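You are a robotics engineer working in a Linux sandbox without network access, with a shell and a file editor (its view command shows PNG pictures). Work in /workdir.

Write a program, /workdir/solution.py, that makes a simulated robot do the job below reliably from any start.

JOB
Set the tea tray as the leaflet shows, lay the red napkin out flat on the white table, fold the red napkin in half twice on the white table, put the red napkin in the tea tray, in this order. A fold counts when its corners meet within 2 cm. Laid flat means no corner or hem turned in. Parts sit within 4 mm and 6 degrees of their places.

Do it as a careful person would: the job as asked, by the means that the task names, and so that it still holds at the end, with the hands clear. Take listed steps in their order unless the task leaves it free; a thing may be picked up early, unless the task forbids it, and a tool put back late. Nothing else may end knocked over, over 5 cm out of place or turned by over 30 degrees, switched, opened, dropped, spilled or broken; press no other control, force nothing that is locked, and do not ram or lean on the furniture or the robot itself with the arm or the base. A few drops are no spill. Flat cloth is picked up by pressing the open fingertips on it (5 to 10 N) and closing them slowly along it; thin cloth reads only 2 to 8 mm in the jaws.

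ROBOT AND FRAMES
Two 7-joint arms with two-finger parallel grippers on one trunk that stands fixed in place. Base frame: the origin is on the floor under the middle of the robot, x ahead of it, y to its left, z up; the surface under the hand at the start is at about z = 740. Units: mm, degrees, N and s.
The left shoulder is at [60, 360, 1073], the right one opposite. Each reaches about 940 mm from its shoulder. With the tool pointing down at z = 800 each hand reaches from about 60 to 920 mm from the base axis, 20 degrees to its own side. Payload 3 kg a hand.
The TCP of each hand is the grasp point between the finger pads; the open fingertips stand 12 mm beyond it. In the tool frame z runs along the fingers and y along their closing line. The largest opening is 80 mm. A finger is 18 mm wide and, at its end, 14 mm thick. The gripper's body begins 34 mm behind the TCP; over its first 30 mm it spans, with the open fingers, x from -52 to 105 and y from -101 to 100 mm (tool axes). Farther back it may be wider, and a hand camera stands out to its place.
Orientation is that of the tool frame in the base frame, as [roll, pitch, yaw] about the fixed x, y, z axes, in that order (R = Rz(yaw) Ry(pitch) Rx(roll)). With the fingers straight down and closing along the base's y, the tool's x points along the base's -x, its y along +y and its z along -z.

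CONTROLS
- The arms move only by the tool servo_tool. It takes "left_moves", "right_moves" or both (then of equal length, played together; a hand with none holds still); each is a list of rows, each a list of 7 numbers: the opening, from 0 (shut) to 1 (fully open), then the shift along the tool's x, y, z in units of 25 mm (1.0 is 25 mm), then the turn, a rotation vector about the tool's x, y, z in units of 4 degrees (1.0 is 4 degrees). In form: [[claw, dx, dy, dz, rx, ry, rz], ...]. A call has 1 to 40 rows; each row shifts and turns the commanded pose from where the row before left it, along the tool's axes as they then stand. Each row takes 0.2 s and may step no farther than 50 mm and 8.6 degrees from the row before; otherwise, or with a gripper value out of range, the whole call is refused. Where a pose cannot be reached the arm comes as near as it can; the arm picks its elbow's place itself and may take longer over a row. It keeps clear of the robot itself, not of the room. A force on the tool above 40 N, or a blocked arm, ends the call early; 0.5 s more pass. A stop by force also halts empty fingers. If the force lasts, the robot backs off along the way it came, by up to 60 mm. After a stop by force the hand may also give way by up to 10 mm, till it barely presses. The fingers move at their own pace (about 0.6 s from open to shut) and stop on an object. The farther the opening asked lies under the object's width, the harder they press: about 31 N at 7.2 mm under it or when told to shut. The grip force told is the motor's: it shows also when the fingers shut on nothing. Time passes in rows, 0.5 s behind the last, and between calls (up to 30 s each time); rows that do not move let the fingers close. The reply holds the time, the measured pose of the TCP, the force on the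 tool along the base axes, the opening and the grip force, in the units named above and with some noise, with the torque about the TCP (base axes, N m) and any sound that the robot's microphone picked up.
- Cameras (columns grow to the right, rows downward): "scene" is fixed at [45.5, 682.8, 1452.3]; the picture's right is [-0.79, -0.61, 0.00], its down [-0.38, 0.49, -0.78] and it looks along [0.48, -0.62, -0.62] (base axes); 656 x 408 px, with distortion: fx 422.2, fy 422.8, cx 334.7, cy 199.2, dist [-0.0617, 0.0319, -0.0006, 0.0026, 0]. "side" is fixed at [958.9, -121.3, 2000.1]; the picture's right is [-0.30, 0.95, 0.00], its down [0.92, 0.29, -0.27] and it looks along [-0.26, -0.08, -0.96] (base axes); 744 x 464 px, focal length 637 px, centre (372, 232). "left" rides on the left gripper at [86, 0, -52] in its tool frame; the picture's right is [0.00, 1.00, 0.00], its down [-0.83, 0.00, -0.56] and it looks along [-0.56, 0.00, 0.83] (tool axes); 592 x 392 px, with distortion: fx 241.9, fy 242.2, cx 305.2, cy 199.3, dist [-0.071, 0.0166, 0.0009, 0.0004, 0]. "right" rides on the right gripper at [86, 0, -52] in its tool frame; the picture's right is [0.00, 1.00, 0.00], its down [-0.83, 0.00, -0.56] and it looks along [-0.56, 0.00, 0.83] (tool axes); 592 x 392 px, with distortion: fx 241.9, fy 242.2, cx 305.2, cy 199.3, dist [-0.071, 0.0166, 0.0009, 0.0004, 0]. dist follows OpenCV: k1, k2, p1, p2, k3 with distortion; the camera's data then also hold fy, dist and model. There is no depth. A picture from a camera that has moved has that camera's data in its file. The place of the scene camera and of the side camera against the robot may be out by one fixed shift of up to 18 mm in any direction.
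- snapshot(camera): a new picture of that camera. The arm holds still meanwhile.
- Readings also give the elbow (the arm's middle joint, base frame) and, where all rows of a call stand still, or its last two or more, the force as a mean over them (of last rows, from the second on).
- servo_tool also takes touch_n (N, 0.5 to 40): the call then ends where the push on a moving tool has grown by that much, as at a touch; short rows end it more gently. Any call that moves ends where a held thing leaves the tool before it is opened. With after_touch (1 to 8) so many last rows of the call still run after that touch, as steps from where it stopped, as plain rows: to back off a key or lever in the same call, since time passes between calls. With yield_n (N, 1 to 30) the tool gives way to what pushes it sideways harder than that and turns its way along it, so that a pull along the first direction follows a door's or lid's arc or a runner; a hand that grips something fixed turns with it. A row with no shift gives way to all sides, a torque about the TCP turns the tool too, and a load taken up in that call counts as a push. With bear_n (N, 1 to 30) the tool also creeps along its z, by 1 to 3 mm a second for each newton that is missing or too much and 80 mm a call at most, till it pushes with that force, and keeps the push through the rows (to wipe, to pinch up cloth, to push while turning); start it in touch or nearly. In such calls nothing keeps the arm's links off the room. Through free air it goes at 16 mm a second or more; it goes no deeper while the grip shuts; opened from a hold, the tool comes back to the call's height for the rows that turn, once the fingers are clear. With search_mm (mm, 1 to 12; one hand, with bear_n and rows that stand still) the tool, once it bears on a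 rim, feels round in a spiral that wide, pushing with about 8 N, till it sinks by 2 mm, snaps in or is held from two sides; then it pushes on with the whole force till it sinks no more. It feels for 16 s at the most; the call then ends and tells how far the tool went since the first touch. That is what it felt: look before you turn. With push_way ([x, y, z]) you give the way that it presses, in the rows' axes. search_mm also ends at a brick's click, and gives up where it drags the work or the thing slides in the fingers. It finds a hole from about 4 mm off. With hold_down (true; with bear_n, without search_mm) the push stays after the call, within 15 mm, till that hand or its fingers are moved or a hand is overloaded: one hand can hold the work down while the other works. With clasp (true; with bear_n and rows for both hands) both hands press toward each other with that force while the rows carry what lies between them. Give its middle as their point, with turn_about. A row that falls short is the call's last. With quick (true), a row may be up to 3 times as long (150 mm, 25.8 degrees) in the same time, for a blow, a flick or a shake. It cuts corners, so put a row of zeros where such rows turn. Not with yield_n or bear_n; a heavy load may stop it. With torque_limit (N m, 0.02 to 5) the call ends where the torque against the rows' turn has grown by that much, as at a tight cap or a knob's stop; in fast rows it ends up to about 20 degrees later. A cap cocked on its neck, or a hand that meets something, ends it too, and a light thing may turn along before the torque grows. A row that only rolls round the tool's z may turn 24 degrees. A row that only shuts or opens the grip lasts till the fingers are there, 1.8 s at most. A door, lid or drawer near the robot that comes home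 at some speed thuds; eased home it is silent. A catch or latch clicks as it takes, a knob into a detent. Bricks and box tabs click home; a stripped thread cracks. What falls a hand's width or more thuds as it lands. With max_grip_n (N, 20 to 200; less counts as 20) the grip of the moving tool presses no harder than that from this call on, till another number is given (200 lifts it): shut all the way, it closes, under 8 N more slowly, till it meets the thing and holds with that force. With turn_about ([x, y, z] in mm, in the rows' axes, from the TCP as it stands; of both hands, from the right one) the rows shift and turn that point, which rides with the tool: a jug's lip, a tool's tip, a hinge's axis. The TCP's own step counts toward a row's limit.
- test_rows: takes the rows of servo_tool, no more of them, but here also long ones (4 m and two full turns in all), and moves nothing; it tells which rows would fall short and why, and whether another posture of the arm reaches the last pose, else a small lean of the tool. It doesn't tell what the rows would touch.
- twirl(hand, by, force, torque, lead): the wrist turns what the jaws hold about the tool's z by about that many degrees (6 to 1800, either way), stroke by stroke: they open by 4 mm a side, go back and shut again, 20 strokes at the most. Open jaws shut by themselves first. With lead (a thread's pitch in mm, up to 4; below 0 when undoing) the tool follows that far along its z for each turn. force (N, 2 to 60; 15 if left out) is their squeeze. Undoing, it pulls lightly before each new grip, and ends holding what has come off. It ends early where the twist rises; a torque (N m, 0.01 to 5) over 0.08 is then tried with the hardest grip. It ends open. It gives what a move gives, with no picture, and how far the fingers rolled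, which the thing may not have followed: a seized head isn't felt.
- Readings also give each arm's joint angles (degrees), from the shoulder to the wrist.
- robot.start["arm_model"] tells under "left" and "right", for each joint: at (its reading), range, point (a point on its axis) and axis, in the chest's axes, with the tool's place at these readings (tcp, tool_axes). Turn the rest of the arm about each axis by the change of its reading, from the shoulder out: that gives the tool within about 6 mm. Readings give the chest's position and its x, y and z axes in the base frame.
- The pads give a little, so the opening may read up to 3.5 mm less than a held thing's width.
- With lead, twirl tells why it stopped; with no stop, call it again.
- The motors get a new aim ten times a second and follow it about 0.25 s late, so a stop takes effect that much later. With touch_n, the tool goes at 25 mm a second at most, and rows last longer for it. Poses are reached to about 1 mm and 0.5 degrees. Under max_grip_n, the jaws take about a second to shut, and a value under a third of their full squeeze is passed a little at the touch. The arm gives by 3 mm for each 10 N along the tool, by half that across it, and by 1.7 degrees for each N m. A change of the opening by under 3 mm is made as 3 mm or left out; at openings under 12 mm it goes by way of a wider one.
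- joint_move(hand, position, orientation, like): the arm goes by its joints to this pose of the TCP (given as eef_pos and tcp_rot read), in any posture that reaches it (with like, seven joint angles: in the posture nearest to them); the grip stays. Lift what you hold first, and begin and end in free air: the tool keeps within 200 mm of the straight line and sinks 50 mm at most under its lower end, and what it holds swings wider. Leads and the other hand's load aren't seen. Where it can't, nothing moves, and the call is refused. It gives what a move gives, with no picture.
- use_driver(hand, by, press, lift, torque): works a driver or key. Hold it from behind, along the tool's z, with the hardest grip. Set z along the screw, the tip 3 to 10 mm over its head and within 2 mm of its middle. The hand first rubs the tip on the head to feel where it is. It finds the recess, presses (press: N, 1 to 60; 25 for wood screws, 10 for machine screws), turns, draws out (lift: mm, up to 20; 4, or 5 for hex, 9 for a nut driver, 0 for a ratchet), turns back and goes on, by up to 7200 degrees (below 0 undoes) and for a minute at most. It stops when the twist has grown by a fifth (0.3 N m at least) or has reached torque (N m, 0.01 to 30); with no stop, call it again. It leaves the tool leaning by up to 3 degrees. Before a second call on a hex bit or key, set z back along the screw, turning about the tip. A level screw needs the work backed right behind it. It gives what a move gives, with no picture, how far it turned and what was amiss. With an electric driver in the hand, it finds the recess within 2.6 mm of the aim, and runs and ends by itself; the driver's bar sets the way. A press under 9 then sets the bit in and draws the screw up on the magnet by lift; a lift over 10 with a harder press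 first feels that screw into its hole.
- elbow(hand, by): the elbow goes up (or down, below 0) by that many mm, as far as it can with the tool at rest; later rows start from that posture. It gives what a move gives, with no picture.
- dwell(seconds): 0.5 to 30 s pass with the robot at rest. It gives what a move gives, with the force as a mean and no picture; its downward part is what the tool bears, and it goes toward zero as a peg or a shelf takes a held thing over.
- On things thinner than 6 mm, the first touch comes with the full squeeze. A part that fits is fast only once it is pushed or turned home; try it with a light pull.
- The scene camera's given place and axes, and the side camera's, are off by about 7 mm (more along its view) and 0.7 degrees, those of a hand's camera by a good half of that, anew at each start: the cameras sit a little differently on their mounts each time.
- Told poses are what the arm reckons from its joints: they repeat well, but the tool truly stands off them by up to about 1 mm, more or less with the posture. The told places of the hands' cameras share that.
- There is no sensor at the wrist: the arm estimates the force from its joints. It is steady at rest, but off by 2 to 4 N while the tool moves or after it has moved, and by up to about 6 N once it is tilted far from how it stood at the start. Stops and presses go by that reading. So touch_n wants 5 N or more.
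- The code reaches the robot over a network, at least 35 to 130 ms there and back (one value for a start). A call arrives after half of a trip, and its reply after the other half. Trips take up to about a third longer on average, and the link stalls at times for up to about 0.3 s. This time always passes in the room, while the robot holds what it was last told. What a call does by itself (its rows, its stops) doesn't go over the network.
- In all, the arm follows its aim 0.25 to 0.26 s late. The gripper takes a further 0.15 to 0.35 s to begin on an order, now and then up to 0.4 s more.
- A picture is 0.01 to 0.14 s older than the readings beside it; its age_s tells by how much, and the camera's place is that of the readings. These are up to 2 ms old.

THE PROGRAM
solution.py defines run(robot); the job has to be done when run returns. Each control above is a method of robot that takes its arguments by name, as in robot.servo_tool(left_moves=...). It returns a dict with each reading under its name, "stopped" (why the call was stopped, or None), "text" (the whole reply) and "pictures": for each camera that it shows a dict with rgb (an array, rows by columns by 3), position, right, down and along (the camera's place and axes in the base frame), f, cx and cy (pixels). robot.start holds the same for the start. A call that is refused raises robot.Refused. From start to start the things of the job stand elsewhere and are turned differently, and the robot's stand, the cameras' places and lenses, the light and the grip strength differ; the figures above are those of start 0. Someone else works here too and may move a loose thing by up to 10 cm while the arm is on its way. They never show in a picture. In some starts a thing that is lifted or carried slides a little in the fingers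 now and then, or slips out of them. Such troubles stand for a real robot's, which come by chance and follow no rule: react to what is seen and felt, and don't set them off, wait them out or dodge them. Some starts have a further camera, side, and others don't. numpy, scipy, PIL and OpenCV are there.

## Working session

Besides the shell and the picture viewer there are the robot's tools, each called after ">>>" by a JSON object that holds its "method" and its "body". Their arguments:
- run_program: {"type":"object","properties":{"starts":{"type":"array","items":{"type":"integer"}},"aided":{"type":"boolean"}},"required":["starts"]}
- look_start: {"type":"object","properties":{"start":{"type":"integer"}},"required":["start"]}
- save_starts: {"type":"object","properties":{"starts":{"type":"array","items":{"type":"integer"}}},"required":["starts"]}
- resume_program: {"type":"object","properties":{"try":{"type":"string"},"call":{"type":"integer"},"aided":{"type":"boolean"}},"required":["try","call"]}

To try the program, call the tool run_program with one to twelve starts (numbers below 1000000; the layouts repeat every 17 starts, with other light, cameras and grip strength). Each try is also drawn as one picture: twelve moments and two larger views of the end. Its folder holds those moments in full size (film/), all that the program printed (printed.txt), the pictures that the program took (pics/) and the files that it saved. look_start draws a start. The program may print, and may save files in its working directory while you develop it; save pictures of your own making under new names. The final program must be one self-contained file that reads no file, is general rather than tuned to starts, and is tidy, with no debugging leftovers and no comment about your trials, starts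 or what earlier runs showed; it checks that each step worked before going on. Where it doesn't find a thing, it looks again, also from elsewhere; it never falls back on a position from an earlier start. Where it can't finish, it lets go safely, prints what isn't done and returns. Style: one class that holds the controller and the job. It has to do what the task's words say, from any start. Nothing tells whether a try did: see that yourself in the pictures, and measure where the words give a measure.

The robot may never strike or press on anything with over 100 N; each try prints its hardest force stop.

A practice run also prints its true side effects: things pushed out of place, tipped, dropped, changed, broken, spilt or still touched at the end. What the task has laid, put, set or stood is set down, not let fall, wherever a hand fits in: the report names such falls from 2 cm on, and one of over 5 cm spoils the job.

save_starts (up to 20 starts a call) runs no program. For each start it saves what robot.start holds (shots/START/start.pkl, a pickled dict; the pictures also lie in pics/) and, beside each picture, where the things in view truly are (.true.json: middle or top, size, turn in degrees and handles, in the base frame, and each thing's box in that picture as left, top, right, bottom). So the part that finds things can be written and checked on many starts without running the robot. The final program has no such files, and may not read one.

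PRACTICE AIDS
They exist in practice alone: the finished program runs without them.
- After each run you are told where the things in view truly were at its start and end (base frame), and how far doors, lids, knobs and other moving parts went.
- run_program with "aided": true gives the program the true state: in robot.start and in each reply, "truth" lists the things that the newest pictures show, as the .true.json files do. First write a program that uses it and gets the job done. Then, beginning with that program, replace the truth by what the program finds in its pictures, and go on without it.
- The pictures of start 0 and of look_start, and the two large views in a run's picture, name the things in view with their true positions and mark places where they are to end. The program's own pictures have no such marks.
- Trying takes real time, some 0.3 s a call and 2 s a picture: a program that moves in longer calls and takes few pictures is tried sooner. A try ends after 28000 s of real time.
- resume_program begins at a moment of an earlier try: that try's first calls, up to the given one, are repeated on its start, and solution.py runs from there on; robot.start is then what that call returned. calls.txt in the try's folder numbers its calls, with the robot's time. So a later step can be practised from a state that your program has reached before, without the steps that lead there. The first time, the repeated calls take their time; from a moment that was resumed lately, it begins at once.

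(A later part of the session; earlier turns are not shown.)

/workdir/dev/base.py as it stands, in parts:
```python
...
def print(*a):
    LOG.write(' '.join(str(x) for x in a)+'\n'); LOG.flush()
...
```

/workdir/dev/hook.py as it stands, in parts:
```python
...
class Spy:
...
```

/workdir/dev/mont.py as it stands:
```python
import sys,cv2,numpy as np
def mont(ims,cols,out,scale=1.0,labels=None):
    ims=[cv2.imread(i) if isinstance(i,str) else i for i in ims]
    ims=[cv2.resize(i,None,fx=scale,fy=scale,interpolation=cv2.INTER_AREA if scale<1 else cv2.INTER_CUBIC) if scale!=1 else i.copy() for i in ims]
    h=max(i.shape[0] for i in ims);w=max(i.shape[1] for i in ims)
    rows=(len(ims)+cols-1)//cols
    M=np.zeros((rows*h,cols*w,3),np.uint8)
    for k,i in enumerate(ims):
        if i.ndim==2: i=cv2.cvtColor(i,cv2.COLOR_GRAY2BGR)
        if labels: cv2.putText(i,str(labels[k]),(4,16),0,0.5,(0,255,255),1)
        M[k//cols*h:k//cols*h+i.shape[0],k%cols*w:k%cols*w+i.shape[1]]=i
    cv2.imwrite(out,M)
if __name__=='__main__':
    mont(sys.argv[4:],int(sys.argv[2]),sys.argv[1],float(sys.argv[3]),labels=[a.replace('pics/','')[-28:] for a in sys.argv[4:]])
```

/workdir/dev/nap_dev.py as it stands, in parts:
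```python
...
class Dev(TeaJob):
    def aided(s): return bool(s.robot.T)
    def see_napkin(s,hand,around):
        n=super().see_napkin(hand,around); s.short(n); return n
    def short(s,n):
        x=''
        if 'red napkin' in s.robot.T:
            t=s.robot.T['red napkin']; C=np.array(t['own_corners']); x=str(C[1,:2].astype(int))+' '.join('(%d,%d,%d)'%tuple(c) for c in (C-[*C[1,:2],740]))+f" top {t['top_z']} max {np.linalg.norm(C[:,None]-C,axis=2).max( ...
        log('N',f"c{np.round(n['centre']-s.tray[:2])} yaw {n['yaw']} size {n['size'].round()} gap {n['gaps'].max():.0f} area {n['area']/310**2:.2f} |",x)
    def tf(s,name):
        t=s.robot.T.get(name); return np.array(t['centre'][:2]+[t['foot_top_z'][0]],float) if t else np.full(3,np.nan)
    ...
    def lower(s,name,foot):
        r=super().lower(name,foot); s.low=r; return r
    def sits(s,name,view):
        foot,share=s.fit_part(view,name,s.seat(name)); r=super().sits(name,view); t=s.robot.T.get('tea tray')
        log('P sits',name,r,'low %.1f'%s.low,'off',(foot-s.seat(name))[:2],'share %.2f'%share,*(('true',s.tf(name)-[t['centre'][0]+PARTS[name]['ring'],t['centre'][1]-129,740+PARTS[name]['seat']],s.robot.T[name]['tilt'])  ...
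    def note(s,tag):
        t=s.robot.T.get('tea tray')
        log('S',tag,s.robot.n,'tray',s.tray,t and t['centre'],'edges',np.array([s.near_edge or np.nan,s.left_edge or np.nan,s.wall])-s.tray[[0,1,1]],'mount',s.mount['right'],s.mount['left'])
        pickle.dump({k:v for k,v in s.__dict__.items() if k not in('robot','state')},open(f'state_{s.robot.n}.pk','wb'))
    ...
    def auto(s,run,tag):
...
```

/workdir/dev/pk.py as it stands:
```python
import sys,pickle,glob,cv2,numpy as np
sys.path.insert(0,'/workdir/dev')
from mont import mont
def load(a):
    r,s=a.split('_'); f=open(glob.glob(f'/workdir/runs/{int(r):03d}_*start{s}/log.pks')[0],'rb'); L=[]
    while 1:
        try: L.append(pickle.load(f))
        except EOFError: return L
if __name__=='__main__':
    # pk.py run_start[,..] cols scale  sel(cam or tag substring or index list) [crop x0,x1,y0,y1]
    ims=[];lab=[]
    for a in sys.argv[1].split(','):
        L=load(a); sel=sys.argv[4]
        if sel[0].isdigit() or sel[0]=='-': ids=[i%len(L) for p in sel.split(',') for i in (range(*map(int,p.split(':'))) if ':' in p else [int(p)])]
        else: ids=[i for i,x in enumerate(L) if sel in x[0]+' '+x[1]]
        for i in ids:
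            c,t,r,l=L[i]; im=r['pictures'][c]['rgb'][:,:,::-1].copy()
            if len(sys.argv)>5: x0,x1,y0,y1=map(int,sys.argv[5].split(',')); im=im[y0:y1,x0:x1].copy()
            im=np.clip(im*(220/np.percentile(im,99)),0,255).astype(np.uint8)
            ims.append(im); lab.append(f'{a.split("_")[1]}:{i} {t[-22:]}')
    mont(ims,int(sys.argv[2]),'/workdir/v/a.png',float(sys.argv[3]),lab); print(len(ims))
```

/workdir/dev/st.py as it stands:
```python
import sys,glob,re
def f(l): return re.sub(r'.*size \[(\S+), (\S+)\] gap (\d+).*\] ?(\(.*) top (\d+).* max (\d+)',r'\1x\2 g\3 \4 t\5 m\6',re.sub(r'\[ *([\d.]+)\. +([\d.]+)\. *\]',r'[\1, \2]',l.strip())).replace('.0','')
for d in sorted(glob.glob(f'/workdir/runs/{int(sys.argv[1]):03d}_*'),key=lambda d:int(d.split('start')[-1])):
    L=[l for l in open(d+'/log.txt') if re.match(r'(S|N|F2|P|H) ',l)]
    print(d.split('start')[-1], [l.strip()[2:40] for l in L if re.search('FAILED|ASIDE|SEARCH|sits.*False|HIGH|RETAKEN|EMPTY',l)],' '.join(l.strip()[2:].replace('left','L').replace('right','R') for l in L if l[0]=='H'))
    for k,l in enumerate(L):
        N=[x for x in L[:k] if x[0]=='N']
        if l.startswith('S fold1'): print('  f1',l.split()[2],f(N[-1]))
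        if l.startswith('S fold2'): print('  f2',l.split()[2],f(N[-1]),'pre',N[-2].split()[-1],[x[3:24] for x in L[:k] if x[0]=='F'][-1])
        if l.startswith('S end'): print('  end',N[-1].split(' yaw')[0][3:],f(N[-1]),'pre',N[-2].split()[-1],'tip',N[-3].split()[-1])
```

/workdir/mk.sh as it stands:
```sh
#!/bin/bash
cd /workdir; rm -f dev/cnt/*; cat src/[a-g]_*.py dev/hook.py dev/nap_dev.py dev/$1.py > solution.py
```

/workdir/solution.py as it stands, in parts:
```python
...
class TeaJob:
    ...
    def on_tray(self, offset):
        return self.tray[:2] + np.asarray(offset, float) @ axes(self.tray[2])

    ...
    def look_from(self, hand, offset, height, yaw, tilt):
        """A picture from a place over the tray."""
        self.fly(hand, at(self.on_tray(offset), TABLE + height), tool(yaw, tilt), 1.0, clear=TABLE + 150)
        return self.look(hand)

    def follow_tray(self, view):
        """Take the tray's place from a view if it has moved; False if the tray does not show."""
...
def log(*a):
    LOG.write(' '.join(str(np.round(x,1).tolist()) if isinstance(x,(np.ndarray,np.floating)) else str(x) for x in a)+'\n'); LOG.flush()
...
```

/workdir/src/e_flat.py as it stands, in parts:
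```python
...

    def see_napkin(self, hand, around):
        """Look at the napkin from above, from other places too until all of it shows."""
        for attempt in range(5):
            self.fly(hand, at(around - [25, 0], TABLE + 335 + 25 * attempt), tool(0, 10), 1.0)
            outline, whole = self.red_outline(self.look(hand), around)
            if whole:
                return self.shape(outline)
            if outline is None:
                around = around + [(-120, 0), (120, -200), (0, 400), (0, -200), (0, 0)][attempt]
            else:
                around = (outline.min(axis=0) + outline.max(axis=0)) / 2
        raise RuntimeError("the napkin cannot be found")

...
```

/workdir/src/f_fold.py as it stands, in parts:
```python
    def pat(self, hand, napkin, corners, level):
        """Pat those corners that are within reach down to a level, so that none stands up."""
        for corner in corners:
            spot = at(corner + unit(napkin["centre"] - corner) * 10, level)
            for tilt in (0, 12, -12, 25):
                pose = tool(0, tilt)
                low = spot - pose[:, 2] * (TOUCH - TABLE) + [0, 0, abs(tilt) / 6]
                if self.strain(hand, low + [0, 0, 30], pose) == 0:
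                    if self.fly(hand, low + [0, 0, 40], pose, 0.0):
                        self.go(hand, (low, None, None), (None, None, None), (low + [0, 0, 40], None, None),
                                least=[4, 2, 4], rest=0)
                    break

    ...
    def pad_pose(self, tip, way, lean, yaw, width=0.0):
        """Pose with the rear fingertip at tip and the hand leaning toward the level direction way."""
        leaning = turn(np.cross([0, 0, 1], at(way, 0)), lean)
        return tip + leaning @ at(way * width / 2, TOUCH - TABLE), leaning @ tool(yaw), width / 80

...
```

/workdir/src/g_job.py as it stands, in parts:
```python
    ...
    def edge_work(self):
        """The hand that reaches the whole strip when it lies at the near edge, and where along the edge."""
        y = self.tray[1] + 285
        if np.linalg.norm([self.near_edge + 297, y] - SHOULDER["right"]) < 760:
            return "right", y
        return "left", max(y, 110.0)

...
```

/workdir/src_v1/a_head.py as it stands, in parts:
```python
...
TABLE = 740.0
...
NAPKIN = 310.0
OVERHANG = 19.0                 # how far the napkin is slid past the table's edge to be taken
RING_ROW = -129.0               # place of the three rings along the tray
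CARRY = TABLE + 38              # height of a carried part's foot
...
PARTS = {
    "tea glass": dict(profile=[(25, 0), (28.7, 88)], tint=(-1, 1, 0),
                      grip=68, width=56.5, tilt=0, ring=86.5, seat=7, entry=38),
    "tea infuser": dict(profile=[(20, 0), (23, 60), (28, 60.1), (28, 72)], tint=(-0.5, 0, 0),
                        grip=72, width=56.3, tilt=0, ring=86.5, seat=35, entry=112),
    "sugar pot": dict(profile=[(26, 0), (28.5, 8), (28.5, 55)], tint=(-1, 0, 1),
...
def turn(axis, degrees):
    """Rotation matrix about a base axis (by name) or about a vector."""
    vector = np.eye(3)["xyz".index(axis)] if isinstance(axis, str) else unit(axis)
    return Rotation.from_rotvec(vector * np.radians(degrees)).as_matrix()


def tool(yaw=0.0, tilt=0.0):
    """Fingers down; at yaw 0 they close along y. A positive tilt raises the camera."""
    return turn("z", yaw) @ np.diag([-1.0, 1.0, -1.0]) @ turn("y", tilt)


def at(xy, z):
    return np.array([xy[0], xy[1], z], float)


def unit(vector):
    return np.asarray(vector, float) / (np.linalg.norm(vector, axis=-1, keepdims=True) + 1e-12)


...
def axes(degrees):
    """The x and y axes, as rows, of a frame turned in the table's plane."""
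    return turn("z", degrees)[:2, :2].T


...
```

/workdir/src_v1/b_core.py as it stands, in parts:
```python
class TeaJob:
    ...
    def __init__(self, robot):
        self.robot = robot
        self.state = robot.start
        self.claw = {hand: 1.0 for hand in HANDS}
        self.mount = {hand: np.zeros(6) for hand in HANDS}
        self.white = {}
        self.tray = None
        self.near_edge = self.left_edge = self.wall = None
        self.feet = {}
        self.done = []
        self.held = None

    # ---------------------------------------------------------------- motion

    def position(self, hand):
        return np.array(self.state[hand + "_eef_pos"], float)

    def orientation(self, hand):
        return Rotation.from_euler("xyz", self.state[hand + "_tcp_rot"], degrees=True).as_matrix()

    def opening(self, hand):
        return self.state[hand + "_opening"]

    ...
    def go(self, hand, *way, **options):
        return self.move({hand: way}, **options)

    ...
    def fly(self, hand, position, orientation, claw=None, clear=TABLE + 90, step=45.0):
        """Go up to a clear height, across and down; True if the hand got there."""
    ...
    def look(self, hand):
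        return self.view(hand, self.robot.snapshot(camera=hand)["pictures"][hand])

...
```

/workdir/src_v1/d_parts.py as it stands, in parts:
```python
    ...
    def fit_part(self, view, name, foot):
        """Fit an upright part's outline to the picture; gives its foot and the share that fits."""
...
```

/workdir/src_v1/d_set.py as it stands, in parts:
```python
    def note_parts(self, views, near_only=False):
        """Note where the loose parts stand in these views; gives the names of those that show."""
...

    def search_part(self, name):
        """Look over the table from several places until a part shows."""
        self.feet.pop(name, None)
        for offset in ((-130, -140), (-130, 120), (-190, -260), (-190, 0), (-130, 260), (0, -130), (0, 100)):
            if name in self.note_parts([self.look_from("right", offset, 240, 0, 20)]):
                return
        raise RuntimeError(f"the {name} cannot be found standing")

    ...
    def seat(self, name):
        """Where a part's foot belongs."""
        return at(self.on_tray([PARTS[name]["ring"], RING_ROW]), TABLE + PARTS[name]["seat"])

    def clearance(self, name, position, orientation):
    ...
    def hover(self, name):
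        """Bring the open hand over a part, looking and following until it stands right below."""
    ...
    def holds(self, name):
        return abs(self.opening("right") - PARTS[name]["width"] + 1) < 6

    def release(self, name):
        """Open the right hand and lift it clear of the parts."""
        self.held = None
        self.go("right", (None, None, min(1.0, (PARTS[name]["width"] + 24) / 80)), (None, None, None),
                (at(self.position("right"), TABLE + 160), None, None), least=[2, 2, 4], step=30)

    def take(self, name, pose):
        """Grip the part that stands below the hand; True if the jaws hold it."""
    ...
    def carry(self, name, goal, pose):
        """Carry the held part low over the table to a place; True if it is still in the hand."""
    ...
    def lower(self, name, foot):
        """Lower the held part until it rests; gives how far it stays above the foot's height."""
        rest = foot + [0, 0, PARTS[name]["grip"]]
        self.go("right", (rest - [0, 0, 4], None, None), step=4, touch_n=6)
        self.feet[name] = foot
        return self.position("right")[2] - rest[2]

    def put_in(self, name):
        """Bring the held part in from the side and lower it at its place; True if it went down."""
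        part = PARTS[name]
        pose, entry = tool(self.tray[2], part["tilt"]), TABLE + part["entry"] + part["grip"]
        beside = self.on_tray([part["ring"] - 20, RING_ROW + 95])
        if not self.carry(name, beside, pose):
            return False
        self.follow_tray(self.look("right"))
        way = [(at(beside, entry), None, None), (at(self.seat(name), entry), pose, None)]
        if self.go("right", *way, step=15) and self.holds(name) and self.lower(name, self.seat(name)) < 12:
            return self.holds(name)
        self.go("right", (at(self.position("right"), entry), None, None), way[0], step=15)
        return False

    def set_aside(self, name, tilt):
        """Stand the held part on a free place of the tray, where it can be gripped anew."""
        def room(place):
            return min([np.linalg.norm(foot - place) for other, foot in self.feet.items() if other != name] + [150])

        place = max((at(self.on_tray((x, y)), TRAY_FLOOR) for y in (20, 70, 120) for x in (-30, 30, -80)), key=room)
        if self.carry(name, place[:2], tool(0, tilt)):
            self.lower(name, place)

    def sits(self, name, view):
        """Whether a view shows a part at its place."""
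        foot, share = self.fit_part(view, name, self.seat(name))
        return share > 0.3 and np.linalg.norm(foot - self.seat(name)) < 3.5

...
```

View /workdir/v/a.png

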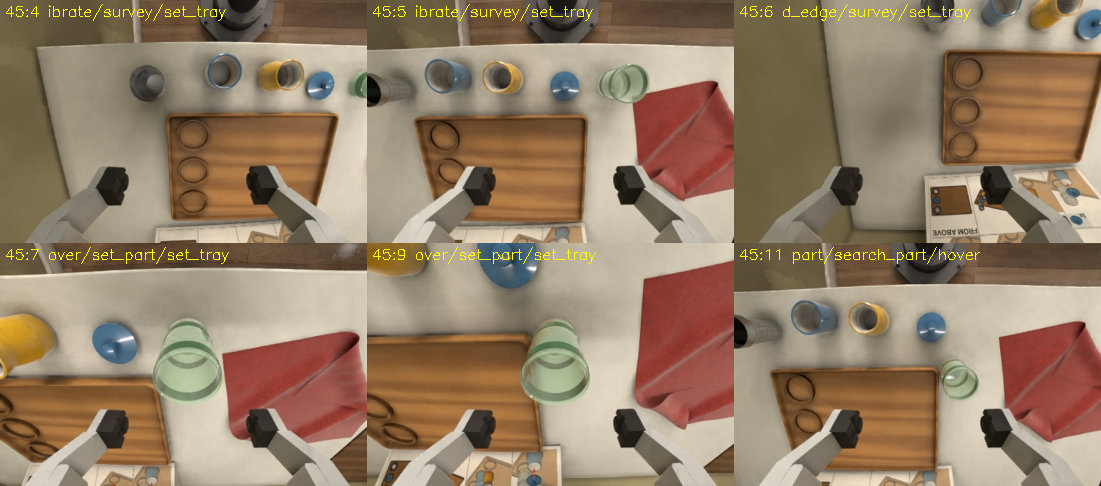

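```bash
cd /workdir; grep -H "held thing left" runs/*/log.txt | sed 's/\/log.txt: */ /; s/runs\///' | cut -c1-100; cat > dev/ed.py <<'E'
def sub(path, old, new):
    path='/workdir/'+path; s=open(path).read(); assert s.count(old)==1,(path,old,s.count(old)); open(path,'w').write(s.replace(old,new))
def between(path, a, b, new):
    path='/workdir/'+path; s=open(path).read(); i=s.index(a); j=s.index(b,i) if b else len(s); open(path,'w').write(s[:i]+new+s[j:])
E
grep -n "def __init__" src/*.py; diff -q src src_v1; diff src/e_flat.py src_v1/e_flat.py
```

```text
007_start16 [93.4] left n=8 pos [660.8, 191.1, 789.3] rot [178.1, 0.1, 88.9] F [0.0, -1.3, -1.8] ope
007_start16 TEXT ['stopped in row 3 (left hand): the held thing left the tool; the commanded pose is
008_start12 #8 [22] setup right n=16 [429.8, -122.8, 899.2] [-179.9, 0.0, -89.8] F [-0.4, 2.0, -1.5]
010_start2 #4 [10] setup right n=17 [546.6, -205.8, 899.8] [179.7, -0.2, 179.7] F [0.6, -0.9, 1.4] o
022_start1 #4 [10] setup right n=18 [521.2, -52.1, 900.3] [179.8, -0.1, 180.0] F [-0.4, 0.1, 0.0] op
022_start6 #84 [180] midfold left n=16 [553.1, 196.4, 757.1] [179.3, 14.8, 92.5] F [-0.5, 0.1, 3.2] 
022_start6 #84 [180] midfold right n=16 [559.5, 97.3, 756.2] [-179.7, 15.6, -87.1] F [-0.4, 0.0, 0.1
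050_start45 #22 [37] carry/carry right n=4 [479.5, 73.0, 846.0] [-179.9, 0.4, -179.9] F [1.3, 1.5, -
061_start44 #91 [186] trial left n=16 [609.7, 328.4, 753.7] [179.9, -0.3, 89.6] F [1.8, -1.4, -0.6] 
061_start44 #91 [186] trial right n=16 [606.3, 75.5, 754.8] [-179.8, 0.4, -90.7] F [-0.5, 0.7, 1.8] 
062_start45 #23 [41] carry/carry right n=25 [604.7, -17.9, 846.4] [-180.0, -0.1, -179.7] F [1.1, 1.2
src/b_core.py:4:    def __init__(self, robot):
Files src/e_flat.py and src_v1/e_flat.py differ
Files src/f_fold.py and src_v1/f_fold.py differ
Files src/g_job.py and src_v1/g_job.py differ
100d99
<                 self.pat("left", napkin, napkin["corners"], TABLE)
```

```bash
cd /workdir; python3 - <<'E' && ./mk.sh e34 && python3 -m pyflakes solution.py 2>&1 | head; python3 -c "import ast;ast.parse(open('/workdir/solution.py').read()); print('ok')"
import sys; sys.path.insert(0,'dev')
from ed import *
sub('src/b_core.py','''        self.feet = {}
''','''        self.feet = {}
        self.off_ring = {}
''')
sub('src/b_core.py','''        self.held = None
''','''        self.held = None
        self.napkin = None
''')
sub('src/a_head.py','''OVERHANG = 19.0                 # how far the napkin is slid past the table's edge to be taken
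''','')
sub('src/d_set.py','''        """Where a part's foot belongs."""
        return at(self.on_tray([PARTS[name]["ring"], RING_ROW]), TABLE + PARTS[name]["seat"])
''','''        """Where a part's foot belongs: in its ring, or on the part that already stands there."""
        ring = PARTS[name]["ring"]
        return at(self.on_tray([ring, RING_ROW]) + self.off_ring.get(ring, 0.0), TABLE + PARTS[name]["seat"])
''')
between('src/d_set.py','    def put_in(self','    def set_aside(self','''    def ease_in(self, name):
        """Lower the held part at its place, feeling round if it stops high; gives how high it stays."""
        for shift in ((0, 0), (2.5, 0), (-2.5, 0), (0, 2.5), (0, -2.5), (0, 0)):
            foot, here = self.seat(name) + at(shift, 0), self.position("right")
            level = foot[2] + PARTS[name]["grip"] + 11
            if here[2] < level:
                self.go("right", (at(here, level), None, None), (at(foot, level), None, None), step=5)
            high = self.lower(name, foot)
            if not 4.5 < high < 12:
                break
        return high

    def put_in(self, name):
        """Bring the held part in from the side and lower it; gives how high it stays, or None."""
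        part = PARTS[name]
        pose, entry = tool(self.tray[2], part["tilt"]), TABLE + part["entry"] + part["grip"]
        beside = self.on_tray([part["ring"] - 20, RING_ROW + 95])
        if not self.carry(name, beside, pose):
            return None
        self.follow_tray(self.look("right"))
        way = [(at(beside, entry), None, None), (at(self.seat(name), entry), pose, None)]
        if self.go("right", *way, step=15) and self.holds(name):
            high = self.ease_in(name)
            if high < 12:
                return high
        self.go("right", (at(self.position("right"), entry), None, None), way[0], step=15)
        return None

''')
between('src/d_set.py','    def sits(self',None,'''    def settle(self, name, high):
        """Whether a part that was put in is seen to sit; one that is askew is set down anew."""
        for attempt in range(4):
            view = self.look("right")
            self.follow_tray(view)
            foot, share = self.fit_part(view, name, self.seat(name))
            if share < 0.3:
                break
            if high <= 4.5 and np.linalg.norm(foot - self.seat(name)) < 3.5:
                self.off_ring.setdefault(PARTS[name]["ring"], (foot - self.seat(name))[:2])
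                return True
            if attempt < 3:
                self.feet[name] = foot
                if self.take(name, tool(self.tray[2], PARTS[name]["tilt"])):
                    high = self.ease_in(name)
                self.release(name)
        return False

    def set_part(self, name):
        """Take a part to its place, again and again until it is seen to sit there."""
        for attempt in range(6):
            yaw, tilt = self.hover(name)
            ready = self.take(name, tool(yaw, tilt)) and tilt == PARTS[name]["tilt"]
            high = self.put_in(name) if ready else None
            if high is None and self.held and self.holds(name):
                self.set_aside(name, tilt)
            self.release(name)
            if high is not None and self.settle(name, high):
                self.done.append(name)
                return
        raise RuntimeError(f"the {name} does not sit in its place")

''')
sub('src/d_parts.py' if 'def search_part' in open('src/d_parts.py').read() else 'src/d_set.py','''            if name in self.note_parts([self.look_from("right", offset, 240, 0, 20)]):
''','''            view = self.look_from("right", offset, 240, 0, 20)
            self.follow_tray(view)
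            if name in self.note_parts([view]):
''')
sub('src/e_flat.py','''    def see_napkin(self, hand, around):''','''    def see_napkin(self, hand, around, yaw=0.0):''')
sub('src/e_flat.py','''at(around - [25, 0], TABLE + 335 + 25 * attempt), tool(0, 10), 1.0)''','''at(around - 25 * axes(yaw)[0], TABLE + 335 + 25 * attempt), tool(yaw, 10), 1.0)''')
sub('src/e_flat.py','napkin["corners"], TABLE)','napkin["corners"], TABLE + 1)')
sub('src/f_fold.py','''                        self.go(hand, (low, None, None), (None, None, None), (low + [0, 0, 40], None, None),
                                least=[4, 2, 4], rest=0)
''','''                        self.go(hand, (low, None, None), step=10, rest=0, touch_n=8)
                        self.go(hand, (low + [0, 0, 40], None, None), step=10, rest=0)
''')
p='dev/nap_dev.py'
sub(p,'''    def see_napkin(s,hand,around):
        n=super().see_napkin(hand,around); s.short(n); return n''','''    def see_napkin(s,hand,around,yaw=0.0):
        n=super().see_napkin(hand,around,yaw); s.short(n); return n
    def first_fold(s,n):
        s.G=None; super().first_fold(n)
    def has_cloth(s,h):
        r=super().has_cloth(h); x=''
        if getattr(s,'G',1) is None and s.aided():
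            C=np.array(s.robot.T['red napkin']['own_corners'])[:,:2]; C=C[[np.argmax(C@w) for w in([-1,-1],[-1,1],[1,1],[1,-1])]]; al=unit(C[2]+C[3]-C[0]-C[1]); m=(C[1]+C[2])/2 if h=='left' else (C[0]+C[3])/2
            x='aim %.1f at %.1f'%((s.grips[h]-m)@al,(s.position(h)[:2]-m)@al)
            if h=='right': s.G=1
        log('H',h,s.opening(h),x,'' if r else 'EMPTY'); return r''')
between(p,'    def sits(','    def note(','''    def settle(s,name,high):
        n=s.robot.n; r=super().settle(name,high); t=s.robot.T.get('tea tray')
        log('P sits',name,r,'high %.1f'%high,'RETAKEN'*(s.robot.n>n+1),'off',s.off_ring.get(PARTS[name]['ring']),*(('true',s.tf(name)-[t['centre'][0]+PARTS[name]['ring'],t['centre'][1]-129,740+PARTS[name]['seat']],s.robot.T[name]['tilt']) if t and name in s.robot.T else ())); return r
''')
sub(p,"r=super().lower(name,foot); s.low=r; return r","r=super().lower(name,foot)\n        if r>4.5: log('P HIGH',name,'%.1f'%r)\n        return r")
print('edited')
E
grep -n "OVERHANG\|self.sits" solution.py
```

```text
edited
python3.13: No module named pyflakes
ok
```

>>> {"method": "run_program", "body": {"starts": [40,45,41,43], "aided": true}}

```text
start 40: the program ran to its end; ended at 467 s after 227 calls; force stops 0; side effects: none; picture: runs/063_start40/film.png
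truly, at the start (base frame, mm): tea glass middle [416.0, 10.0, 784.0], turned 124.0 degrees; tea infuser middle [437.0, -465.0, 776.0], turned 53.0 degrees; sugar pot middle [417.0, -356.0, 768.0], turned 29.0 degrees; sugar pot lid middle [424.0, -104.0, 756.0], turned 105.0 degrees; milk jug middle [437.0, -193.0, 774.0], turned 101.0 degrees; red napkin middle [546.0, 214.0, 744.0], its own corners [[584.0, 180.0, 741.0], [671.0, 381.0, 741.0], [512.0, 185.0, 741.0], [416.0, 53.0, 741.0]], 70% lying open; white table top [675.0, -117.0, 740.0], turned 90.0 degrees; tea tray top [625.0, -162.0, 747.0], turned -90.0 degrees; tea tray middle [625.0, -210.0, 750.0], turned -90.0 degrees; leaflet middle [891.0, -250.0, 873.0], turned -87.0 degrees
truly, at the end (base frame, mm): tea glass middle [711.0, -340.0, 791.0], turned 124.0 degrees; tea infuser middle [711.0, -339.0, 811.0], turned 63.0 degrees; sugar pot middle [625.0, -339.0, 775.0], turned 29.0 degrees; sugar pot lid middle [625.0, -339.0, 811.0], turned 176.0 degrees; milk jug middle [539.0, -339.0, 781.0], turned 101.0 degrees; red napkin middle [619.0, -147.0, 753.0], its own corners [[540.0, -63.0, 748.0], [546.0, -68.0, 749.0], [546.0, -77.0, 757.0], [587.0, -163.0, 747.0]], 27% lying open; white table top [675.0, -117.0, 740.0], turned 90.0 degrees; tea tray top [625.0, -162.0, 747.0], turned -90.0 degrees; pizza box right lid wing middle [440.0, 659.0, 741.0], turned to 0.0 degrees (shut 90.0, open 0.0); pizza box lid middle [558.0, 663.0, 741.0], turned to 0.0 degrees (shut 90.0, open 0.0); pizza box lid flap middle [558.0, 540.0, 741.0], turned to 0.0 degrees (shut 90.0, open 0.0); pizza box back wall middle [558.0, 790.0, 741.0], turned to -0.0 degrees (shut 90.0, open 0.0); pizza box left lid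 wing middle [675.0, 659.0, 741.0], turned to 0.0 degrees (shut 90.0, open 0.0)
truly, parts that move: pizza box right lid wing turns from 90 (shut) to 0 (open) degrees: 0 at the start, 0 to 0 on the way, 0 at the end; pizza box lid turns from 90 (shut) to 0 (open) degrees: 0 at the start, 0 to 0 on the way, 0 at the end; pizza box lid flap turns from 90 (shut) to 0 (open) degrees: 0 at the start, 0 to 0 on the way, 0 at the end; pizza box back wall turns from 90 (shut) to 0 (open) degrees: -0 at the start, -0 to -0 on the way, -0 at the end; pizza box left lid wing turns from 90 (shut) to 0 (open) degrees: 0 at the start, 0 to 0 on the way, 0 at the end

start 45: the program ran to its end; ended at 493 s after 239 calls; force stops 0; side effects: none; picture: runs/063_start45/film.png
truly, at the start (base frame, mm): tea glass middle [480.0, 73.0, 784.0], turned 149.0 degrees; tea infuser middle [482.0, -365.0, 776.0], turned 76.0 degrees; sugar pot middle [462.0, -239.0, 768.0], turned 86.0 degrees; sugar pot lid middle [483.0, -22.0, 756.0], turned 60.0 degrees; milk jug middle [468.0, -133.0, 774.0], turned -178.0 degrees; red napkin middle [622.0, 289.0, 744.0], its own corners [[662.0, 258.0, 741.0], [736.0, 464.0, 741.0], [589.0, 257.0, 741.0], [503.0, 120.0, 741.0]], 71% lying open; white table top [725.0, -67.0, 740.0], turned 90.0 degrees; tea tray top [675.0, -112.0, 747.0], turned -90.0 degrees; tea tray middle [675.0, -160.0, 750.0], turned -90.0 degrees
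truly, at the end (base frame, mm): tea glass middle [761.0, -289.0, 791.0], turned 149.0 degrees; tea infuser middle [761.0, -289.0, 811.0], turned 77.0 degrees; sugar pot middle [674.0, -289.0, 775.0], turned 55.0 degrees; sugar pot lid middle [673.0, -289.0, 811.0], turned 142.0 degrees; milk jug middle [589.0, -289.0, 781.0], turned -179.0 degrees; red napkin middle [682.0, -115.0, 753.0], its own corners [[602.0, -34.0, 748.0], [600.0, -46.0, 748.0], [598.0, -59.0, 756.0], [598.0, -76.0, 751.0]], 28% lying open; white table top [725.0, -67.0, 740.0], turned 90.0 degrees; tea tray top [675.0, -112.0, 747.0], turned -90.0 degrees; pizza box right lid wing middle [490.0, 709.0, 741.0], turned to 0.0 degrees (shut 90.0, open 0.0); pizza box right back ear middle [481.0, 840.0, 741.0], turned to 0.0 degrees (shut 90.0, open 0.0); pizza box lid flap middle [608.0, 590.0, 741.0], turned to 0.0 degrees (shut 90.0, open 0.0); pizza box lid middle [608.0, 713.0, 741.0], turned to 0.0 degrees (shut 90.0, open 0.0); pizza box back wall middle [608.0, 840.0, 741.0], turned to -0.0 degrees (shut 90.0, open 0.0)
truly, parts that move: pizza box right lid wing turns from 90 (shut) to 0 (open) degrees: 0 at the start, 0 to 0 on the way, 0 at the end; pizza box right back ear turns from 90 (shut) to 0 (open) degrees: 0 at the start, 0 to 0 on the way, 0 at the end; pizza box lid flap turns from 90 (shut) to 0 (open) degrees: 0 at the start, 0 to 0 on the way, 0 at the end; pizza box lid turns from 90 (shut) to 0 (open) degrees: 0 at the start, 0 to 0 on the way, 0 at the end; pizza box back wall turns from 90 (shut) to 0 (open) degrees: -0 at the start, -0 to -0 on the way, -0 at the end; pizza box left lid wing turns from 90 (shut) to 0 (open) degrees: 0 at the start, 0 to 0 on the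 way, 0 at the end

start 41: the program ran to its end; ended at 499 s after 236 calls; force stops 0; side effects: none; picture: runs/063_start41/film.png
truly, at the start (base frame, mm): tea glass middle [322.0, 116.0, 784.0], turned -125.0 degrees; tea infuser middle [422.0, -413.0, 776.0], turned 170.0 degrees; sugar pot middle [341.0, -216.0, 768.0], turned 89.0 degrees; sugar pot lid middle [290.0, 19.0, 756.0], turned -133.0 degrees; milk jug middle [325.0, -80.0, 774.0], turned 97.0 degrees; red napkin middle [443.0, 328.0, 744.0], its own corners [[479.0, 292.0, 741.0], [579.0, 486.0, 741.0], [406.0, 302.0, 741.0], [301.0, 178.0, 741.0]], 70% lying open; white table top [575.0, -17.0, 740.0], turned 90.0 degrees; tea tray top [525.0, -62.0, 747.0], turned -90.0 degrees; tea tray middle [525.0, -110.0, 750.0], turned -90.0 degrees; leaflet middle [782.0, -232.0, 873.0], turned -88.0 degrees
truly, at the end (base frame, mm): tea glass middle [611.0, -239.0, 791.0], turned -125.0 degrees; tea infuser middle [611.0, -239.0, 811.0], turned 170.0 degrees; sugar pot middle [524.0, -239.0, 775.0], turned 0.0 degrees; sugar pot lid middle [523.0, -239.0, 811.0], turned -88.0 degrees; milk jug middle [438.0, -240.0, 781.0], turned 97.0 degrees; red napkin middle [519.0, -51.0, 755.0], its own corners [[436.0, 33.0, 748.0], [445.0, 18.0, 749.0], [452.0, 21.0, 753.0], [474.0, -76.0, 747.0]], 28% lying open; white table top [575.0, -17.0, 740.0], turned 90.0 degrees; tea tray top [525.0, -62.0, 747.0], turned -90.0 degrees; pizza box lid flap middle [458.0, 640.0, 741.0], turned to 0.0 degrees (shut 90.0, open 0.0); pizza box right lid wing middle [341.0, 759.0, 741.0], turned to 0.0 degrees (shut 90.0, open 0.0); pizza box lid middle [458.0, 762.0, 741.0], turned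 to 0.0 degrees (shut 90.0, open 0.0); pizza box left lid wing middle [575.0, 759.0, 741.0], turned to 0.0 degrees (shut 90.0, open 0.0); pizza box back wall middle [458.0, 889.0, 741.0], turned to -0.0 degrees (shut 90.0, open 0.0); pizza box left back ear middle [585.0, 890.0, 741.0], turned to 0.0 degrees (shut 90.0, open 0.0)
truly, parts that move: pizza box lid flap turns from 90 (shut) to 0 (open) degrees: 0 at the start, 0 to 0 on the way, 0 at the end; pizza box right lid wing turns from 90 (shut) to 0 (open) degrees: 0 at the start, 0 to 0 on the way, 0 at the end; pizza box lid turns from 90 (shut) to 0 (open) degrees: 0 at the start, 0 to 0 on the way, 0 at the end; pizza box left lid wing turns from 90 (shut) to 0 (open) degrees: 0 at the start, 0 to 0 on the way, 0 at the end; pizza box back wall turns from 90 (shut) to 0 (open) degrees: -0 at the start, -0 to -0 on the way, -0 at the end; pizza box right back ear turns from 90 (shut) to 0 (open) degrees: 0 at the start, 0 to 0 on the way, 0 at the end; pizza box left back ear turns from 90 (shut) to 0 (open) degrees: 0 at the start, 0 to 0 on the way, 0 at the end

start 43: the program ran to its end; ended at 492 s after 233 calls; force stops 0; side effects: none; picture: runs/063_start43/film.png
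truly, at the start (base frame, mm): tea glass middle [511.0, -114.0, 784.0], turned -93.0 degrees; tea infuser middle [504.0, -400.0, 776.0], turned 177.0 degrees; sugar pot middle [654.0, -578.0, 768.0], turned -51.0 degrees; sugar pot lid middle [539.0, -194.0, 756.0], turned 80.0 degrees; milk jug middle [540.0, -300.0, 774.0], turned 167.0 degrees; red napkin middle [666.0, 147.0, 744.0], its own corners [[705.0, 116.0, 741.0], [780.0, 322.0, 741.0], [633.0, 117.0, 741.0], [545.0, -21.0, 741.0]], 70% lying open; white table top [775.0, -217.0, 740.0], turned 90.0 degrees; tea tray top [725.0, -262.0, 747.0], turned -90.0 degrees; tea tray middle [725.0, -310.0, 750.0], turned -90.0 degrees; pizza box lid flap middle [658.0, 440.0, 741.0], turned to 0.0 degrees (shut 90.0, open 0.0)
truly, at the end (base frame, mm): tea glass middle [811.0, -439.0, 791.0], turned -93.0 degrees; tea infuser middle [812.0, -440.0, 811.0], turned 177.0 degrees; sugar pot middle [724.0, -439.0, 775.0], turned -51.0 degrees; sugar pot lid middle [723.0, -439.0, 811.0], turned 141.0 degrees; milk jug middle [639.0, -439.0, 781.0], turned 167.0 degrees; red napkin middle [731.0, -258.0, 750.0], its own corners [[656.0, -180.0, 749.0], [660.0, -184.0, 750.0], [656.0, -196.0, 755.0], [661.0, -183.0, 748.0]], 27% lying open; white table top [775.0, -217.0, 740.0], turned 90.0 degrees; tea tray top [725.0, -262.0, 747.0], turned -90.0 degrees; pizza box right back ear middle [531.0, 690.0, 741.0], turned to 0.0 degrees (shut 90.0, open 0.0); pizza box right lid wing middle [540.0, 559.0, 741.0], turned to 0.0 degrees (shut 90.0, open 0.0); pizza box right side middle [531.0, 822.0, 741.0], turned to 0.0 degrees (shut 90.0, open 0.0); pizza box back wall middle [658.0, 690.0, 741.0], turned to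 -0.0 degrees (shut 90.0, open 0.0); pizza box lid middle [658.0, 563.0, 741.0], turned to 0.0 degrees (shut 90.0, open 0.0)
truly, parts that move: pizza box lid flap turns from 90 (shut) to 0 (open) degrees: 0 at the start, 0 to 0 on the way, 0 at the end; pizza box right back ear turns from 90 (shut) to 0 (open) degrees: 0 at the start, 0 to 0 on the way, 0 at the end; pizza box right lid wing turns from 90 (shut) to 0 (open) degrees: 0 at the start, 0 to 0 on the way, 0 at the end; pizza box right side turns from 90 (shut) to 0 (open) degrees: 0 at the start, 0 to 0 on the way, 0 at the end; pizza box back wall turns from 90 (shut) to 0 (open) degrees: -0 at the start, -0 to -0 on the way, -0 at the end; pizza box lid turns from 90 (shut) to 0 (open) degrees: 0 at the start, 0 to 0 on the way, 0 at the end; pizza box left lid wing turns from 90 (shut) to 0 (open) degrees: 0 at the start, 0 to 0 on the way, 0 at the end
```

```bash
cd /workdir; python3 dev/st.py 63; for s in 40 41 45; do sed -n '/^S fold2/,$p' runs/063_start$s/log.txt | grep "^N" | cut -c1-170; done; python3 dev/after.py 63 40,41,43,45 end 0 130
```

```text
40 [] L 1.9 aim 2.1 at 2.8 R 2.0 aim 0.1 at 0.6 R 2.4 R 2.8
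  f1 162 160x324 g9 (-19,-312,2) (0,0,2) (-3,7,1) (-22,-305,1) t753 m319
  f2 195 159x170 g9 (0,7,2) (0,0,3) (-5,-1,10) (-8,4,1) t758 m12 pre 19 drawn 21.0 depth 34.9
  end [-1. 59.] 164x187 g19 (-6,5,8) (0,0,9) (0,-9,17) (41,-95,7) t782 m110 pre 110 tip 21
41 [] L 1.7 aim 2.1 at 1.7 R 2.0 aim 0.6 at 0.7 R 2.0 R 2.5
  f1 171 160x317 g18 (-26,-278,2) (0,0,2) (-11,34,1) (-27,-282,1) t768 m316
  f2 204 160x161 g12 (10,8,2) (0,0,3) (6,-14,12) (14,7,1) t785 m25 pre 26 drawn 9.0 depth 23.8 
  end [ 2. 49.] 177x204 g38 (-9,15,8) (0,0,9) (7,3,13) (29,-94,7) t794 m115 pre 115 tip 29
43 ['SEARCH sugar pot'] L 2.1 aim 0.5 at 1.3 R 2.1 aim -0.9 at 0.3 L 2.3 R 3.6
  f1 168 161x320 g9 (-14,-311,2) (0,0,2) (-3,8,1) (-20,-305,1) t754 m319
  f2 199 161x161 g7 (4,6,2) (0,0,3) (-13,1,5) (-1,0,1) t762 m18 pre 18 drawn 3.6 depth 17.7 
  end [14. 48.] 168x165 g10 (-4,4,9) (0,0,10) (-4,-12,15) (1,1,8) t764 m17 pre 17 tip 19
45 [] L 1.9 aim -0.4 at 0.6 R 1.9 aim 0.4 at 0.9 L 1.9 R 2.2
  f1 174 162x326 g10 (-18,-313,2) (0,0,2) (-4,8,1) (-22,-305,1) t754 m321
  f2 205 165x162 g7 (7,5,2) (0,0,3) (-15,3,7) (-1,0,1) t764 m23 pre 23 drawn 13.5 depth 27.8
  end [13. 48.] 167x187 g21 (2,12,8) (0,0,8) (-2,-13,16) (-2,-30,11) t778 m42 pre 42 tip 25
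N c[-147.  308.] yaw 42.5 size [165. 165.] gap 7 area 0.26 | [369 106](-5,-6,2) (0,0,3) (4,-3,10) (2,-8,1) top 758.0 max 12
N c[-200.  295.] yaw -45.0 size [164. 165.] gap 5 area 0.27 | [316  89](-3,-5,-7) (0,0,-4) (5,-3,12) (4,-7,-6) top 758.0 max 21
N c[-1. 58.] yaw 2.0 size [166. 187.] gap 20 area 0.29 | [546 -68](-6,5,8) (0,0,9) (1,-10,21) (41,-95,7) top 782.0 max 110
N c[-1. 59.] yaw 3.0 size [164. 187.] gap 19 area 0.29 | [546 -68](-6,5,8) (0,0,9) (0,-9,17) (41,-95,7) top 782.0 max 110
N c[-148.  313.] yaw 44.5 size [159. 159.] gap 7 area 0.25 | [283 201](-13,3,2) (0,0,3) (6,15,9) (-15,6,1) top 774.0 max 24
N c[-203.  296.] yaw -45.0 size [160. 159.] gap 7 area 0.25 | [228 183](-13,2,-4) (0,0,0) (4,13,9) (-11,6,-15) top 775.0 max 29
N c[ 3. 49.] yaw 1.5 size [177. 204.] gap 38 area 0.30 | [445  18](-9,15,8) (0,0,9) (7,3,13) (29,-94,7) top 794.0 max 115
N c[ 2. 49.] yaw 1.5 size [177. 204.] gap 38 area 0.30 | [445  18](-9,15,8) (0,0,9) (7,3,13) (29,-94,7) top 794.0 max 115
N c[-152.  316.] yaw 43.5 size [164. 168.] gap 7 area 0.26 | [418 157](-8,3,2) (0,0,3) (9,-12,7) (1,0,1) top 763.0 max 23
N c[-197.  295.] yaw -45.0 size [168. 164.] gap 7 area 0.26 | [375 134](-9,2,-2) (0,0,0) (9,-12,7) (0,0,-2) top 762.0 max 25
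N c[13. 48.] yaw 11.5 size [166. 187.] gap 21 area 0.28 | [601 -46](1,12,8) (0,0,8) (-3,-13,19) (-3,-30,11) top 778.0 max 42
N c[13. 48.] yaw 11.5 size [167. 187.] gap 21 area 0.28 | [600 -46](2,12,8) (0,0,8) (-2,-13,16) (-2,-30,11) top 778.0 max 42
```

View /workdir/v/a.png

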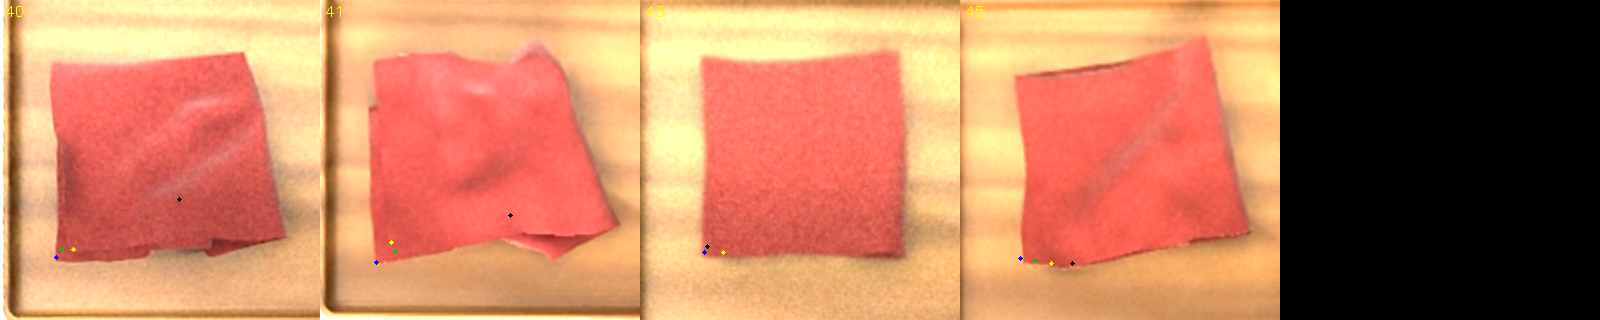

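```bash
cd /workdir; for s in 40 45 43 41; do grep -n "scoop/carry\|S fold2" runs/063_start$s/log.txt | cut -c1-130 | head -3; done; cat > dev/e35.py <<'E'
class X(Dev):
    def rel(s,tag):
        s.robot.snapshot(camera='right'); C=np.array(s.robot.T['red napkin']['own_corners']); R=s.orientation('right'); p=s.position('right')
        L=(C-p)@R
        log('T',tag,'open',s.opening('right'),'base',' '.join('(%d,%d)'%(c[0]-s.near_edge,c[2]-740) for c in C),'| tool(side,close,depth)',' '.join('(%d,%d,%d)'%(l[0],l[1],12-l[2]) for l in L))
    def scoop(self, hand, end, depth):
        ahead, yaw, lean, wide = np.array([1.0, 0.0]), 90, -20, 76.0
        hinge = self.near_edge + 9
        arc = [np.array([hinge - (hinge - end[0]) * np.cos(angle) + min(4, 2 + 4 * angle), end[1],
                         TABLE + 1 + (hinge - end[0]) * np.sin(angle)]) - turn("y", lean) @ [0, 0, up]
               for angle, up in zip(np.radians(np.linspace(0, 55, 7)), np.linspace(15, depth, 7))]
        def pose(tip, width=wide): return self.pad_pose(tip, ahead, lean, yaw, width)
        self.fly(hand, *pose(arc[0] + [-20, 0, 45]), clear=TABLE + 130)
        self.go(hand, pose(arc[0] + [-20, 0, -1]), pose(arc[0] + [-9, 0, -1]), step=12); self.rel('before')
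        for i,a in enumerate(arc): self.go(hand, pose(a), step=6); self.rel(f'arc{i}')
        widths, rise = np.linspace(wide, 0, 11), np.array([6.0, 0, 8])
        P=[pose(arc[-1] + rise * i / 12, widths[max(0, i - 2)])[:2] + (widths[min(i, 10)] / 80,) for i in range(1, 13)]
        self.go(hand,*P[:8],step=6); self.rel('half'); self.go(hand,*P[8:],step=6); self.rel('shut')
def run(robot):
    s=X(Spy(robot)); s.auto(63,'fold2'); y=s.edge_work()[1]
    n=s.see_napkin('right',np.array([s.near_edge+80,y])); end=n['outline'][n['outline'][:,0].argmin()]; log('T end',end-[s.near_edge,0])
    s.scoop('right',end,23)
E
./mk.sh e35
```

```text
239:S fold2 195 tray [625.7, -209.8, -0.3] [625.0, -210.0, 750.0] edges [-277.7, 641.5, -449.5] mount [2.4, 2.3, 4.8, -0.1, 0.3, -
254:  #208 [419] scoop/carry_to_tray right n=16 [331.9, 84.6, 796.7] [-159.9, 0.0, -90.3] F [-1.5, -0.3, -0.3] open 76.9 
255:  #209 [421] scoop/carry_to_tray right n=5 [342.5, 83.2, 749.7] [-159.9, -0.1, -90.0] F [-2.1, -0.9, 0.5] open 76.9 
251:S fold2 205 tray [675.1, -159.7, 0.0] [675.0, -160.0, 750.0] edges [-278.1, 641.5, -450.0] mount [1.9, 4.5, 3.4, -0.2, -0.0, -
268:  #220 [444] scoop/carry_to_tray right n=18 [380.6, 135.9, 798.4] [-160.1, 0.4, -90.1] F [0.3, 0.0, 0.2] open 77.0 
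269:  #221 [446] scoop/carry_to_tray right n=5 [393.6, 134.5, 750.1] [-160.0, -0.1, -89.9] F [-1.3, 1.8, -1.9] open 77.0 
245:S fold2 199 tray [724.8, -309.3, 0.1] [725.0, -310.0, 750.0] edges [-275.9, 634.9, -450.5] mount [-0.4, 0.5, 8.5, 0.1, 0.0, -0
262:  #214 [441] scoop/carry_to_tray right n=18 [430.7, 119.0, 797.4] [-160.2, -0.1, -89.9] F [-1.1, -0.6, -0.3] open 77.0 
263:  #215 [443] scoop/carry_to_tray right n=5 [443.1, 118.4, 750.5] [-159.8, 0.2, -89.9] F [-0.5, 0.8, -0.4] open 77.0 
251:S fold2 204 tray [524.3, -110.4, 0.1] [525.0, -110.0, 750.0] edges [-273.1, 635.8, -449.5] mount [-4.5, -0.4, 0.3, 0.0, -0.6, 
266:  #217 [450] scoop/carry_to_tray right n=16 [234.5, 183.9, 796.1] [-160.1, 0.1, -89.9] F [0.5, -1.6, 1.5] open 77.0 
267:  #218 [452] scoop/carry_to_tray right n=5 [245.5, 182.6, 750.4] [-160.1, 0.1, -89.9] F [0.0, -1.8, 0.3] open 77.0 
```

>>> {"method": "resume_program", "body": {"try": "063_start40", "call": 207, "aided": true}}

```text
start 40: the program ran to its end; ended at 437 s after 24 calls; force stops 0; side effects: red napkin is still touched; picture: runs/064_start40/film.png
truly, at the start (base frame, mm): tea glass middle [416.0, 10.0, 784.0], turned 124.0 degrees; tea infuser middle [437.0, -465.0, 776.0], turned 53.0 degrees; sugar pot middle [417.0, -356.0, 768.0], turned 29.0 degrees; sugar pot lid middle [424.0, -104.0, 756.0], turned 105.0 degrees; milk jug middle [437.0, -193.0, 774.0], turned 101.0 degrees; red napkin middle [546.0, 214.0, 744.0], its own corners [[584.0, 180.0, 741.0], [671.0, 381.0, 741.0], [512.0, 185.0, 741.0], [416.0, 53.0, 741.0]], 70% lying open; white table top [675.0, -117.0, 740.0], turned 90.0 degrees; tea tray top [625.0, -162.0, 747.0], turned -90.0 degrees; tea tray middle [625.0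, -210.0, 750.0], turned -90.0 degrees; leaflet middle [891.0, -250.0, 873.0], turned -87.0 degrees
truly, at the end (base frame, mm): tea glass middle [711.0, -340.0, 791.0], turned 124.0 degrees; tea infuser middle [711.0, -339.0, 811.0], turned 63.0 degrees; sugar pot middle [625.0, -339.0, 775.0], turned 29.0 degrees; sugar pot lid middle [625.0, -339.0, 811.0], turned 176.0 degrees; milk jug middle [539.0, -339.0, 781.0], turned 101.0 degrees; red napkin middle [415.0, 86.0, 745.0], its own corners [[341.0, 93.0, 786.0], [341.0, 92.0, 788.0], [342.0, 89.0, 786.0], [314.0, 82.0, 739.0]], 26% lying open; white table top [675.0, -117.0, 740.0], turned 90.0 degrees; tea tray top [625.0, -162.0, 747.0], turned -90.0 degrees; pizza box right lid wing middle [440.0, 659.0, 741.0], turned to 0.0 degrees (shut 90.0, open 0.0); pizza box lid middle [558.0, 663.0, 741.0], turned to 0.0 degrees (shut 90.0, open 0.0); pizza box lid flap middle [558.0, 540.0, 741.0], turned to 0.0 degrees (shut 90.0, open 0.0); pizza box back wall middle [558.0, 790.0, 741.0], turned to -0.0 degrees (shut 90.0, open 0.0); tea tray middle [625.0, -210.0, 750.0], turned -90.0 degrees; pizza box left lid wing middle [675.0, 659.0, 741.0], turned to 0.0 degrees (shut 90.0, open 0.0)
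truly, parts that move: pizza box right lid wing turns from 90 (shut) to 0 (open) degrees: 0 at the start, 0 to 0 on the way, 0 at the end; pizza box lid turns from 90 (shut) to 0 (open) degrees: 0 at the start, 0 to 0 on the way, 0 at the end; pizza box lid flap turns from 90 (shut) to 0 (open) degrees: 0 at the start, 0 to 0 on the way, 0 at the end; pizza box back wall turns from 90 (shut) to 0 (open) degrees: -0 at the start, -0 to -0 on the way, -0 at the end; pizza box left lid wing turns from 90 (shut) to 0 (open) degrees: 0 at the start, 0 to 0 on the way, 0 at the end
```

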